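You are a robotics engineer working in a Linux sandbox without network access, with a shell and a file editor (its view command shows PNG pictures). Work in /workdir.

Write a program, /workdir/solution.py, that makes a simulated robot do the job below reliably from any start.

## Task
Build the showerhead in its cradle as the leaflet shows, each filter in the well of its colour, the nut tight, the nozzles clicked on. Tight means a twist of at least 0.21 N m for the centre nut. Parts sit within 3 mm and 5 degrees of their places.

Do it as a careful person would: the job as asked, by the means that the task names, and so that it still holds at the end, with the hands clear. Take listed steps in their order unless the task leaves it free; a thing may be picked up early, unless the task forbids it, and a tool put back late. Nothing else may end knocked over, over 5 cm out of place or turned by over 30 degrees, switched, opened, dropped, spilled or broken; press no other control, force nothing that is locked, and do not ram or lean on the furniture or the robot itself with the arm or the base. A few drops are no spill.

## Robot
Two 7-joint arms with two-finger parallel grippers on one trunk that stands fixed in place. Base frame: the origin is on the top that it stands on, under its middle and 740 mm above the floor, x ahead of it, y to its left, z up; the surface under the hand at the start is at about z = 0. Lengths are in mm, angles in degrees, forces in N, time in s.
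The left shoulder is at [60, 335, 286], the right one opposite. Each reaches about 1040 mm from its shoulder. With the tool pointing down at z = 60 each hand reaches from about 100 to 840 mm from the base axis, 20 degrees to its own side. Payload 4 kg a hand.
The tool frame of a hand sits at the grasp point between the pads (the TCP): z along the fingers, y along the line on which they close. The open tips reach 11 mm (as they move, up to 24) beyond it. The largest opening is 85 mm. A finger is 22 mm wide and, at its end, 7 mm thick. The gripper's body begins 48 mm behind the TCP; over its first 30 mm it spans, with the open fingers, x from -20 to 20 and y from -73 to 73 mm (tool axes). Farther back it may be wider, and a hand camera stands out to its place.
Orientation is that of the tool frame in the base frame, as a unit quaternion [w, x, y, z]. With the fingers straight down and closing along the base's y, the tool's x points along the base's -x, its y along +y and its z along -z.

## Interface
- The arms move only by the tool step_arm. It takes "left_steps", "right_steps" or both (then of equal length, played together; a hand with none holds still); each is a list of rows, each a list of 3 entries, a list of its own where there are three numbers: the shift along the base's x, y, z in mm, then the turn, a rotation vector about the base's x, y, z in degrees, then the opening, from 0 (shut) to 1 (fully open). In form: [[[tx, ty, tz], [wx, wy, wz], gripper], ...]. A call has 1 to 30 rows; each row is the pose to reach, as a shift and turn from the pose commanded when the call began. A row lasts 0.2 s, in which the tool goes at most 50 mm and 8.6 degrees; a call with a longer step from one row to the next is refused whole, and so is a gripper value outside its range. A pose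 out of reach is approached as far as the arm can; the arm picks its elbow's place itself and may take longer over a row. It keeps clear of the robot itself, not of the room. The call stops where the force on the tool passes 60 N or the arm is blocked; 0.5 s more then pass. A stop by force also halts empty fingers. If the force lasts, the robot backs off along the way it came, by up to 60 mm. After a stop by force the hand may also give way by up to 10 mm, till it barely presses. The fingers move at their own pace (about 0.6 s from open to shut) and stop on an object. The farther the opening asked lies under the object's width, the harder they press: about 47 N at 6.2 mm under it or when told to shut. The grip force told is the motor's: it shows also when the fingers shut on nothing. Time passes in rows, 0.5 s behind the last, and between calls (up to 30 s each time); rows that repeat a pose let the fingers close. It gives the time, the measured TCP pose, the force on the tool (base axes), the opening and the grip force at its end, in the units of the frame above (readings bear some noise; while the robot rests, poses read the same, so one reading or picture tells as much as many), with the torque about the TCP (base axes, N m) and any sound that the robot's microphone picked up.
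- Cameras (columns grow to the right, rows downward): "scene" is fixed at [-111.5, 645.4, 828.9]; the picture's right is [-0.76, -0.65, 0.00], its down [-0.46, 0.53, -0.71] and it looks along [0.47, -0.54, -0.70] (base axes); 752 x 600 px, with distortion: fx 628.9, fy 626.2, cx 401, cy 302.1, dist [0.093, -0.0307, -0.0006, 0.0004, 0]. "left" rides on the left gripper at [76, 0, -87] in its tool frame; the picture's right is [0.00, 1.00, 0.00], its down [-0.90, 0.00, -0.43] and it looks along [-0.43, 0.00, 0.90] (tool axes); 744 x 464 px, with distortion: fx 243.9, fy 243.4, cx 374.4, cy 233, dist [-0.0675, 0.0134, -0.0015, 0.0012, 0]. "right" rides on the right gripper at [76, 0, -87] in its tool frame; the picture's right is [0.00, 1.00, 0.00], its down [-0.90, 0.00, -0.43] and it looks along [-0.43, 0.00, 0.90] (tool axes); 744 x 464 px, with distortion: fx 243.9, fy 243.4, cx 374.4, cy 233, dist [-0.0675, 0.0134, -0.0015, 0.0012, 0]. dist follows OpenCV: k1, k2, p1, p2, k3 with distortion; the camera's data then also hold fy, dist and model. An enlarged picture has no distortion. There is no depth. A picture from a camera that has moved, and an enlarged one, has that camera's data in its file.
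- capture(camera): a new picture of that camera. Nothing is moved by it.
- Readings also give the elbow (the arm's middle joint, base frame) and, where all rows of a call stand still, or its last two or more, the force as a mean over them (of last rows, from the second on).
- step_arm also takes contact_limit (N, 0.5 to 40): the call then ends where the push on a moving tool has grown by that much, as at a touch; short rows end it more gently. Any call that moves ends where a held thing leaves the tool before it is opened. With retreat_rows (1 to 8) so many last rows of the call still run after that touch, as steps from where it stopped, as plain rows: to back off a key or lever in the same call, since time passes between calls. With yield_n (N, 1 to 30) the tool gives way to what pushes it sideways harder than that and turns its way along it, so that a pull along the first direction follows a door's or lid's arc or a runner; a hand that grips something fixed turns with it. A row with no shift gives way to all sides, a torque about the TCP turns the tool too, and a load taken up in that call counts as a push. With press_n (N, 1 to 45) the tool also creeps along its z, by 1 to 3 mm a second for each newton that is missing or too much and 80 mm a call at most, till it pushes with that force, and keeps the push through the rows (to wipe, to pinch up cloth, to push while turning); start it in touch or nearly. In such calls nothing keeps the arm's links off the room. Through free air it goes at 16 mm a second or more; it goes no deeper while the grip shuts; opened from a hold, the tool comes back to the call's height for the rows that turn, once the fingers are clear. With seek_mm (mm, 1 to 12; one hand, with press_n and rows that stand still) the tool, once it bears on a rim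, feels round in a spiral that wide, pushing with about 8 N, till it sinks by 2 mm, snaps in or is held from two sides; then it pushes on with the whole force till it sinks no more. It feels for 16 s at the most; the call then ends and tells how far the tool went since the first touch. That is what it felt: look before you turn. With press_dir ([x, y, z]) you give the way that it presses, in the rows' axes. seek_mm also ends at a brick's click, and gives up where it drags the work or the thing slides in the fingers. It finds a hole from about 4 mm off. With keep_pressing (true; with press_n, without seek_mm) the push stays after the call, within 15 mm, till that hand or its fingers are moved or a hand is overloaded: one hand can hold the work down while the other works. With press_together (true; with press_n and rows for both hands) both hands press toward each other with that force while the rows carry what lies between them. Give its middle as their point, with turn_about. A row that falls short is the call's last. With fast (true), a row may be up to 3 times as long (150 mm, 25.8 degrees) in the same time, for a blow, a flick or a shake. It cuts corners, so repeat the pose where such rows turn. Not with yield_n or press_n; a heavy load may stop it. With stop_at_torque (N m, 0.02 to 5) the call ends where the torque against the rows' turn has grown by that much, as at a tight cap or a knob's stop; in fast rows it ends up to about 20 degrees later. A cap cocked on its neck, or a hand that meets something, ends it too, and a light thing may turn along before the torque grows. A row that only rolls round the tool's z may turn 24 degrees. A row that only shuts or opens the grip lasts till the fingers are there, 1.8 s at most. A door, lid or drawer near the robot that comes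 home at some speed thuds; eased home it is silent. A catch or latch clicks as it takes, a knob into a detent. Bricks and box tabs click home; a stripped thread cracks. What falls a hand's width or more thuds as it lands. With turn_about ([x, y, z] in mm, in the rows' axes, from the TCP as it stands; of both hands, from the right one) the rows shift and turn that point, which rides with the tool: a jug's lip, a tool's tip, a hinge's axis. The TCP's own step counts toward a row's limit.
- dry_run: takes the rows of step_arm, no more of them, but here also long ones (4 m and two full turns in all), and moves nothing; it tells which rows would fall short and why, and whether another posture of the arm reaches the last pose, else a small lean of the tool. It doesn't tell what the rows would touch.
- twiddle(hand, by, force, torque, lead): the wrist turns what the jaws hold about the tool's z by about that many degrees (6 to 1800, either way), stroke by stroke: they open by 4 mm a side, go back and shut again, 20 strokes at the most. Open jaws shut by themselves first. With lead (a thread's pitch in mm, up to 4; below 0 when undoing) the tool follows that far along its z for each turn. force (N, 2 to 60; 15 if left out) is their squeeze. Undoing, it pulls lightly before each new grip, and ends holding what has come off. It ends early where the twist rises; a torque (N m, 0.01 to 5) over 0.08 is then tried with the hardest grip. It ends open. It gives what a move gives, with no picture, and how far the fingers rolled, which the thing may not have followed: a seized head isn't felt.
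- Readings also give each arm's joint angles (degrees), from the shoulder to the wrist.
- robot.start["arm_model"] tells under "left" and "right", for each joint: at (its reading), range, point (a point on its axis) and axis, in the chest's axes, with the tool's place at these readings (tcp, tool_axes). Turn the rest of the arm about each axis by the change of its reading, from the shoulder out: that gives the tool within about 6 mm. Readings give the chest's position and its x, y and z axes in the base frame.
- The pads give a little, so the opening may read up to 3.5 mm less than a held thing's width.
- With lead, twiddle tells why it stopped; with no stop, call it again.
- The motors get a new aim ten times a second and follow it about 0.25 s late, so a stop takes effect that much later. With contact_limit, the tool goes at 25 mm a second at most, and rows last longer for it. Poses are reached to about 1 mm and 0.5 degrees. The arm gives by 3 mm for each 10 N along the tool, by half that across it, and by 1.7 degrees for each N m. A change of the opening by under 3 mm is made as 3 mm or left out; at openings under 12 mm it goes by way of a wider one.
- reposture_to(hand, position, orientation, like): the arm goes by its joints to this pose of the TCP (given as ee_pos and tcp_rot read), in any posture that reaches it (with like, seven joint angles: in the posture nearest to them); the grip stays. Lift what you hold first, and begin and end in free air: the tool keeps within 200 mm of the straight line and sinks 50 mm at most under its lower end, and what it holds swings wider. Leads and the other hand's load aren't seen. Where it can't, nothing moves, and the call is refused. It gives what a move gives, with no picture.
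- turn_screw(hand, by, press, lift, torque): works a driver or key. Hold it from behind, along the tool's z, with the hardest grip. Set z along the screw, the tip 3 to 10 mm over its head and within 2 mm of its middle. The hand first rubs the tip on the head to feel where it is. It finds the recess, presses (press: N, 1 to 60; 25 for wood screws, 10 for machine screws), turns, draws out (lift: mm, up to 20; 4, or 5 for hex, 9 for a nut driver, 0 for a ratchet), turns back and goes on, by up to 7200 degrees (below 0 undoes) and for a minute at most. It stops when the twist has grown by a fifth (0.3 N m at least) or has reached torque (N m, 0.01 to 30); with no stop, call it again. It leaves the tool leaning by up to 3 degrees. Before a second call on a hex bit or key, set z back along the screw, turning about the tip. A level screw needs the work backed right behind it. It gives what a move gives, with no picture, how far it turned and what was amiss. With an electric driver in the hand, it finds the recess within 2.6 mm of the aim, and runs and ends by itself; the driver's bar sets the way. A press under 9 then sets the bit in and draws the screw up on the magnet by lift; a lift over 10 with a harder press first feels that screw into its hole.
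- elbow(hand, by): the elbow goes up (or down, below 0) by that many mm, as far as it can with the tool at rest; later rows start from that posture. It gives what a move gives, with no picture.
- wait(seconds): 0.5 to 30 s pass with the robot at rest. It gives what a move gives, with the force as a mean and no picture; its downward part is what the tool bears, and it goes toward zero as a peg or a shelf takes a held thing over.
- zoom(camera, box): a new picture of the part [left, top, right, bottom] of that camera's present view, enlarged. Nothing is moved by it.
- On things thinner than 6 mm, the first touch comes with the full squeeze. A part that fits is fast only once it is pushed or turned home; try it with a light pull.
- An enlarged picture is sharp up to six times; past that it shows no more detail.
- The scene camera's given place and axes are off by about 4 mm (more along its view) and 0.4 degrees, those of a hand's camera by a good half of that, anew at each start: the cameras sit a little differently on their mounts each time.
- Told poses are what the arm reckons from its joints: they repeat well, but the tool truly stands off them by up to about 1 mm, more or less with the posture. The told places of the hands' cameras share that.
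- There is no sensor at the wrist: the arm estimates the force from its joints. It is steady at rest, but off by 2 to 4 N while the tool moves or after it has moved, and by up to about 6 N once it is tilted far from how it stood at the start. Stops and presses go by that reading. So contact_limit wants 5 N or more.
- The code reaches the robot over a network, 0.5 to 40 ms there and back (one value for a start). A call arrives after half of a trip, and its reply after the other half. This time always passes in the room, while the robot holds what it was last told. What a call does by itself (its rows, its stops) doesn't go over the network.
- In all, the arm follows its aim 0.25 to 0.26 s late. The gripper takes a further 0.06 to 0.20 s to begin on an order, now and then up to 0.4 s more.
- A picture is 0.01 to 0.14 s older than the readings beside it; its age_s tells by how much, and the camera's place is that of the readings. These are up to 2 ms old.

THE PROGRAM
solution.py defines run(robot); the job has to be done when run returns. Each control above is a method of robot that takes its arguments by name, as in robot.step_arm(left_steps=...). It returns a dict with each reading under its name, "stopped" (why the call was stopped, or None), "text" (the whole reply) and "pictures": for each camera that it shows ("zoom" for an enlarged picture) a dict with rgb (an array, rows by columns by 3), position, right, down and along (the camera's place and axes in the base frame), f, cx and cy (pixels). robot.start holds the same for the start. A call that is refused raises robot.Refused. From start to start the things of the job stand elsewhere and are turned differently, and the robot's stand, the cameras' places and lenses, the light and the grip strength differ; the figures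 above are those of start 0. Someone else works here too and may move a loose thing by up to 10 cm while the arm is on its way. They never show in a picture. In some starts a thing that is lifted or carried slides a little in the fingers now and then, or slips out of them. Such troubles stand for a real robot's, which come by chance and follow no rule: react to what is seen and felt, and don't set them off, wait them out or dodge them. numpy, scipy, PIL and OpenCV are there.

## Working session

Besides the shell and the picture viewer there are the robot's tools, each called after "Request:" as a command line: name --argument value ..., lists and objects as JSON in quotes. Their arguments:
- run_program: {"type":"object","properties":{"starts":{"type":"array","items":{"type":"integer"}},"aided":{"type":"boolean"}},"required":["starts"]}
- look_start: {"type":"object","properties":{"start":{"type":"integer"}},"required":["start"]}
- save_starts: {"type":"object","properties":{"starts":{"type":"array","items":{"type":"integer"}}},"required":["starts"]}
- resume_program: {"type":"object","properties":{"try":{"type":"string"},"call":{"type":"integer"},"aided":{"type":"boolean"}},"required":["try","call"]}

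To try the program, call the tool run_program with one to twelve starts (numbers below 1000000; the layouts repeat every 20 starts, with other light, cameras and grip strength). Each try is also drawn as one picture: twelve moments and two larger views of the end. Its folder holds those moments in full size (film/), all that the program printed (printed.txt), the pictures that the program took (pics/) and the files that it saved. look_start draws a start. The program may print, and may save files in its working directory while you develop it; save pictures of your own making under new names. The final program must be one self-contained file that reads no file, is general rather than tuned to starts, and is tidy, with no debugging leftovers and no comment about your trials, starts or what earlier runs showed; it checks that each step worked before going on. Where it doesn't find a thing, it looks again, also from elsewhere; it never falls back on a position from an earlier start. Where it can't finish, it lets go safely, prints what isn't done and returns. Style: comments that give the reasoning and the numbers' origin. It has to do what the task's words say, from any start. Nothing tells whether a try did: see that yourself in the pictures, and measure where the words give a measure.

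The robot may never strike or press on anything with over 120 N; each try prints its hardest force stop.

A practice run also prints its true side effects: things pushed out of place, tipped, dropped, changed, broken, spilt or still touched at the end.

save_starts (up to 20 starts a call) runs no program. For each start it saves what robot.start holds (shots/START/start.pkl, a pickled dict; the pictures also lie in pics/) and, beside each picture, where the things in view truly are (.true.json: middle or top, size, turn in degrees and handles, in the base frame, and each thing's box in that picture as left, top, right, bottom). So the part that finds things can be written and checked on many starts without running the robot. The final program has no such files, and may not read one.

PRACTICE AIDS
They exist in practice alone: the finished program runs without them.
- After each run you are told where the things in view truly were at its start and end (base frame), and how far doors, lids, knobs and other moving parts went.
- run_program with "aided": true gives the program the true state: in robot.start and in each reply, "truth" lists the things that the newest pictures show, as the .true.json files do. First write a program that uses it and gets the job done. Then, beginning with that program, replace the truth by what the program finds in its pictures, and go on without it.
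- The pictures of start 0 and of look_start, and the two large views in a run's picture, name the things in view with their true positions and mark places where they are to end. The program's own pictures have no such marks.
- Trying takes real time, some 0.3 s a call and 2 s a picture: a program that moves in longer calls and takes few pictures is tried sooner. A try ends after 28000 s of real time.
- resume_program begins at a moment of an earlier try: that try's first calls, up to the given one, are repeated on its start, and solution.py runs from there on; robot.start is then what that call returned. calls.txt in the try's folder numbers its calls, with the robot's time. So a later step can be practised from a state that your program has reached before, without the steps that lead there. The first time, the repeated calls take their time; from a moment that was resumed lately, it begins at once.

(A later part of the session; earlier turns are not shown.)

View /tmp/m.png

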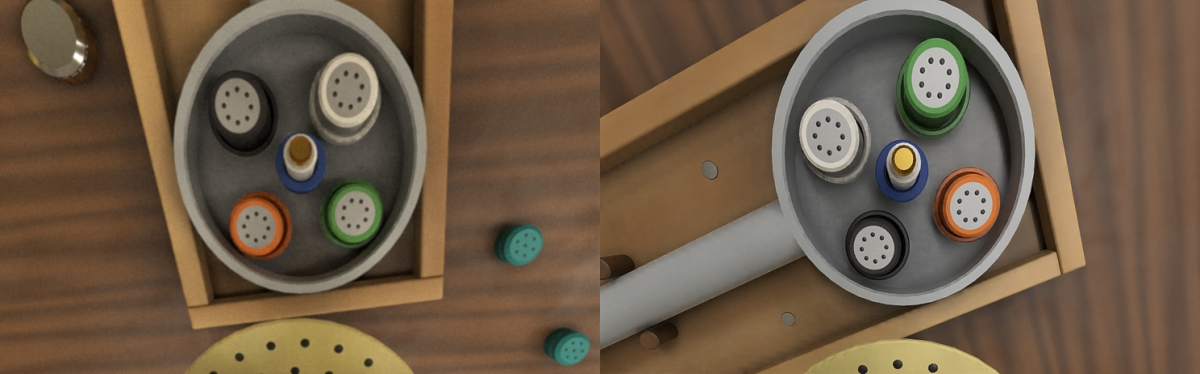

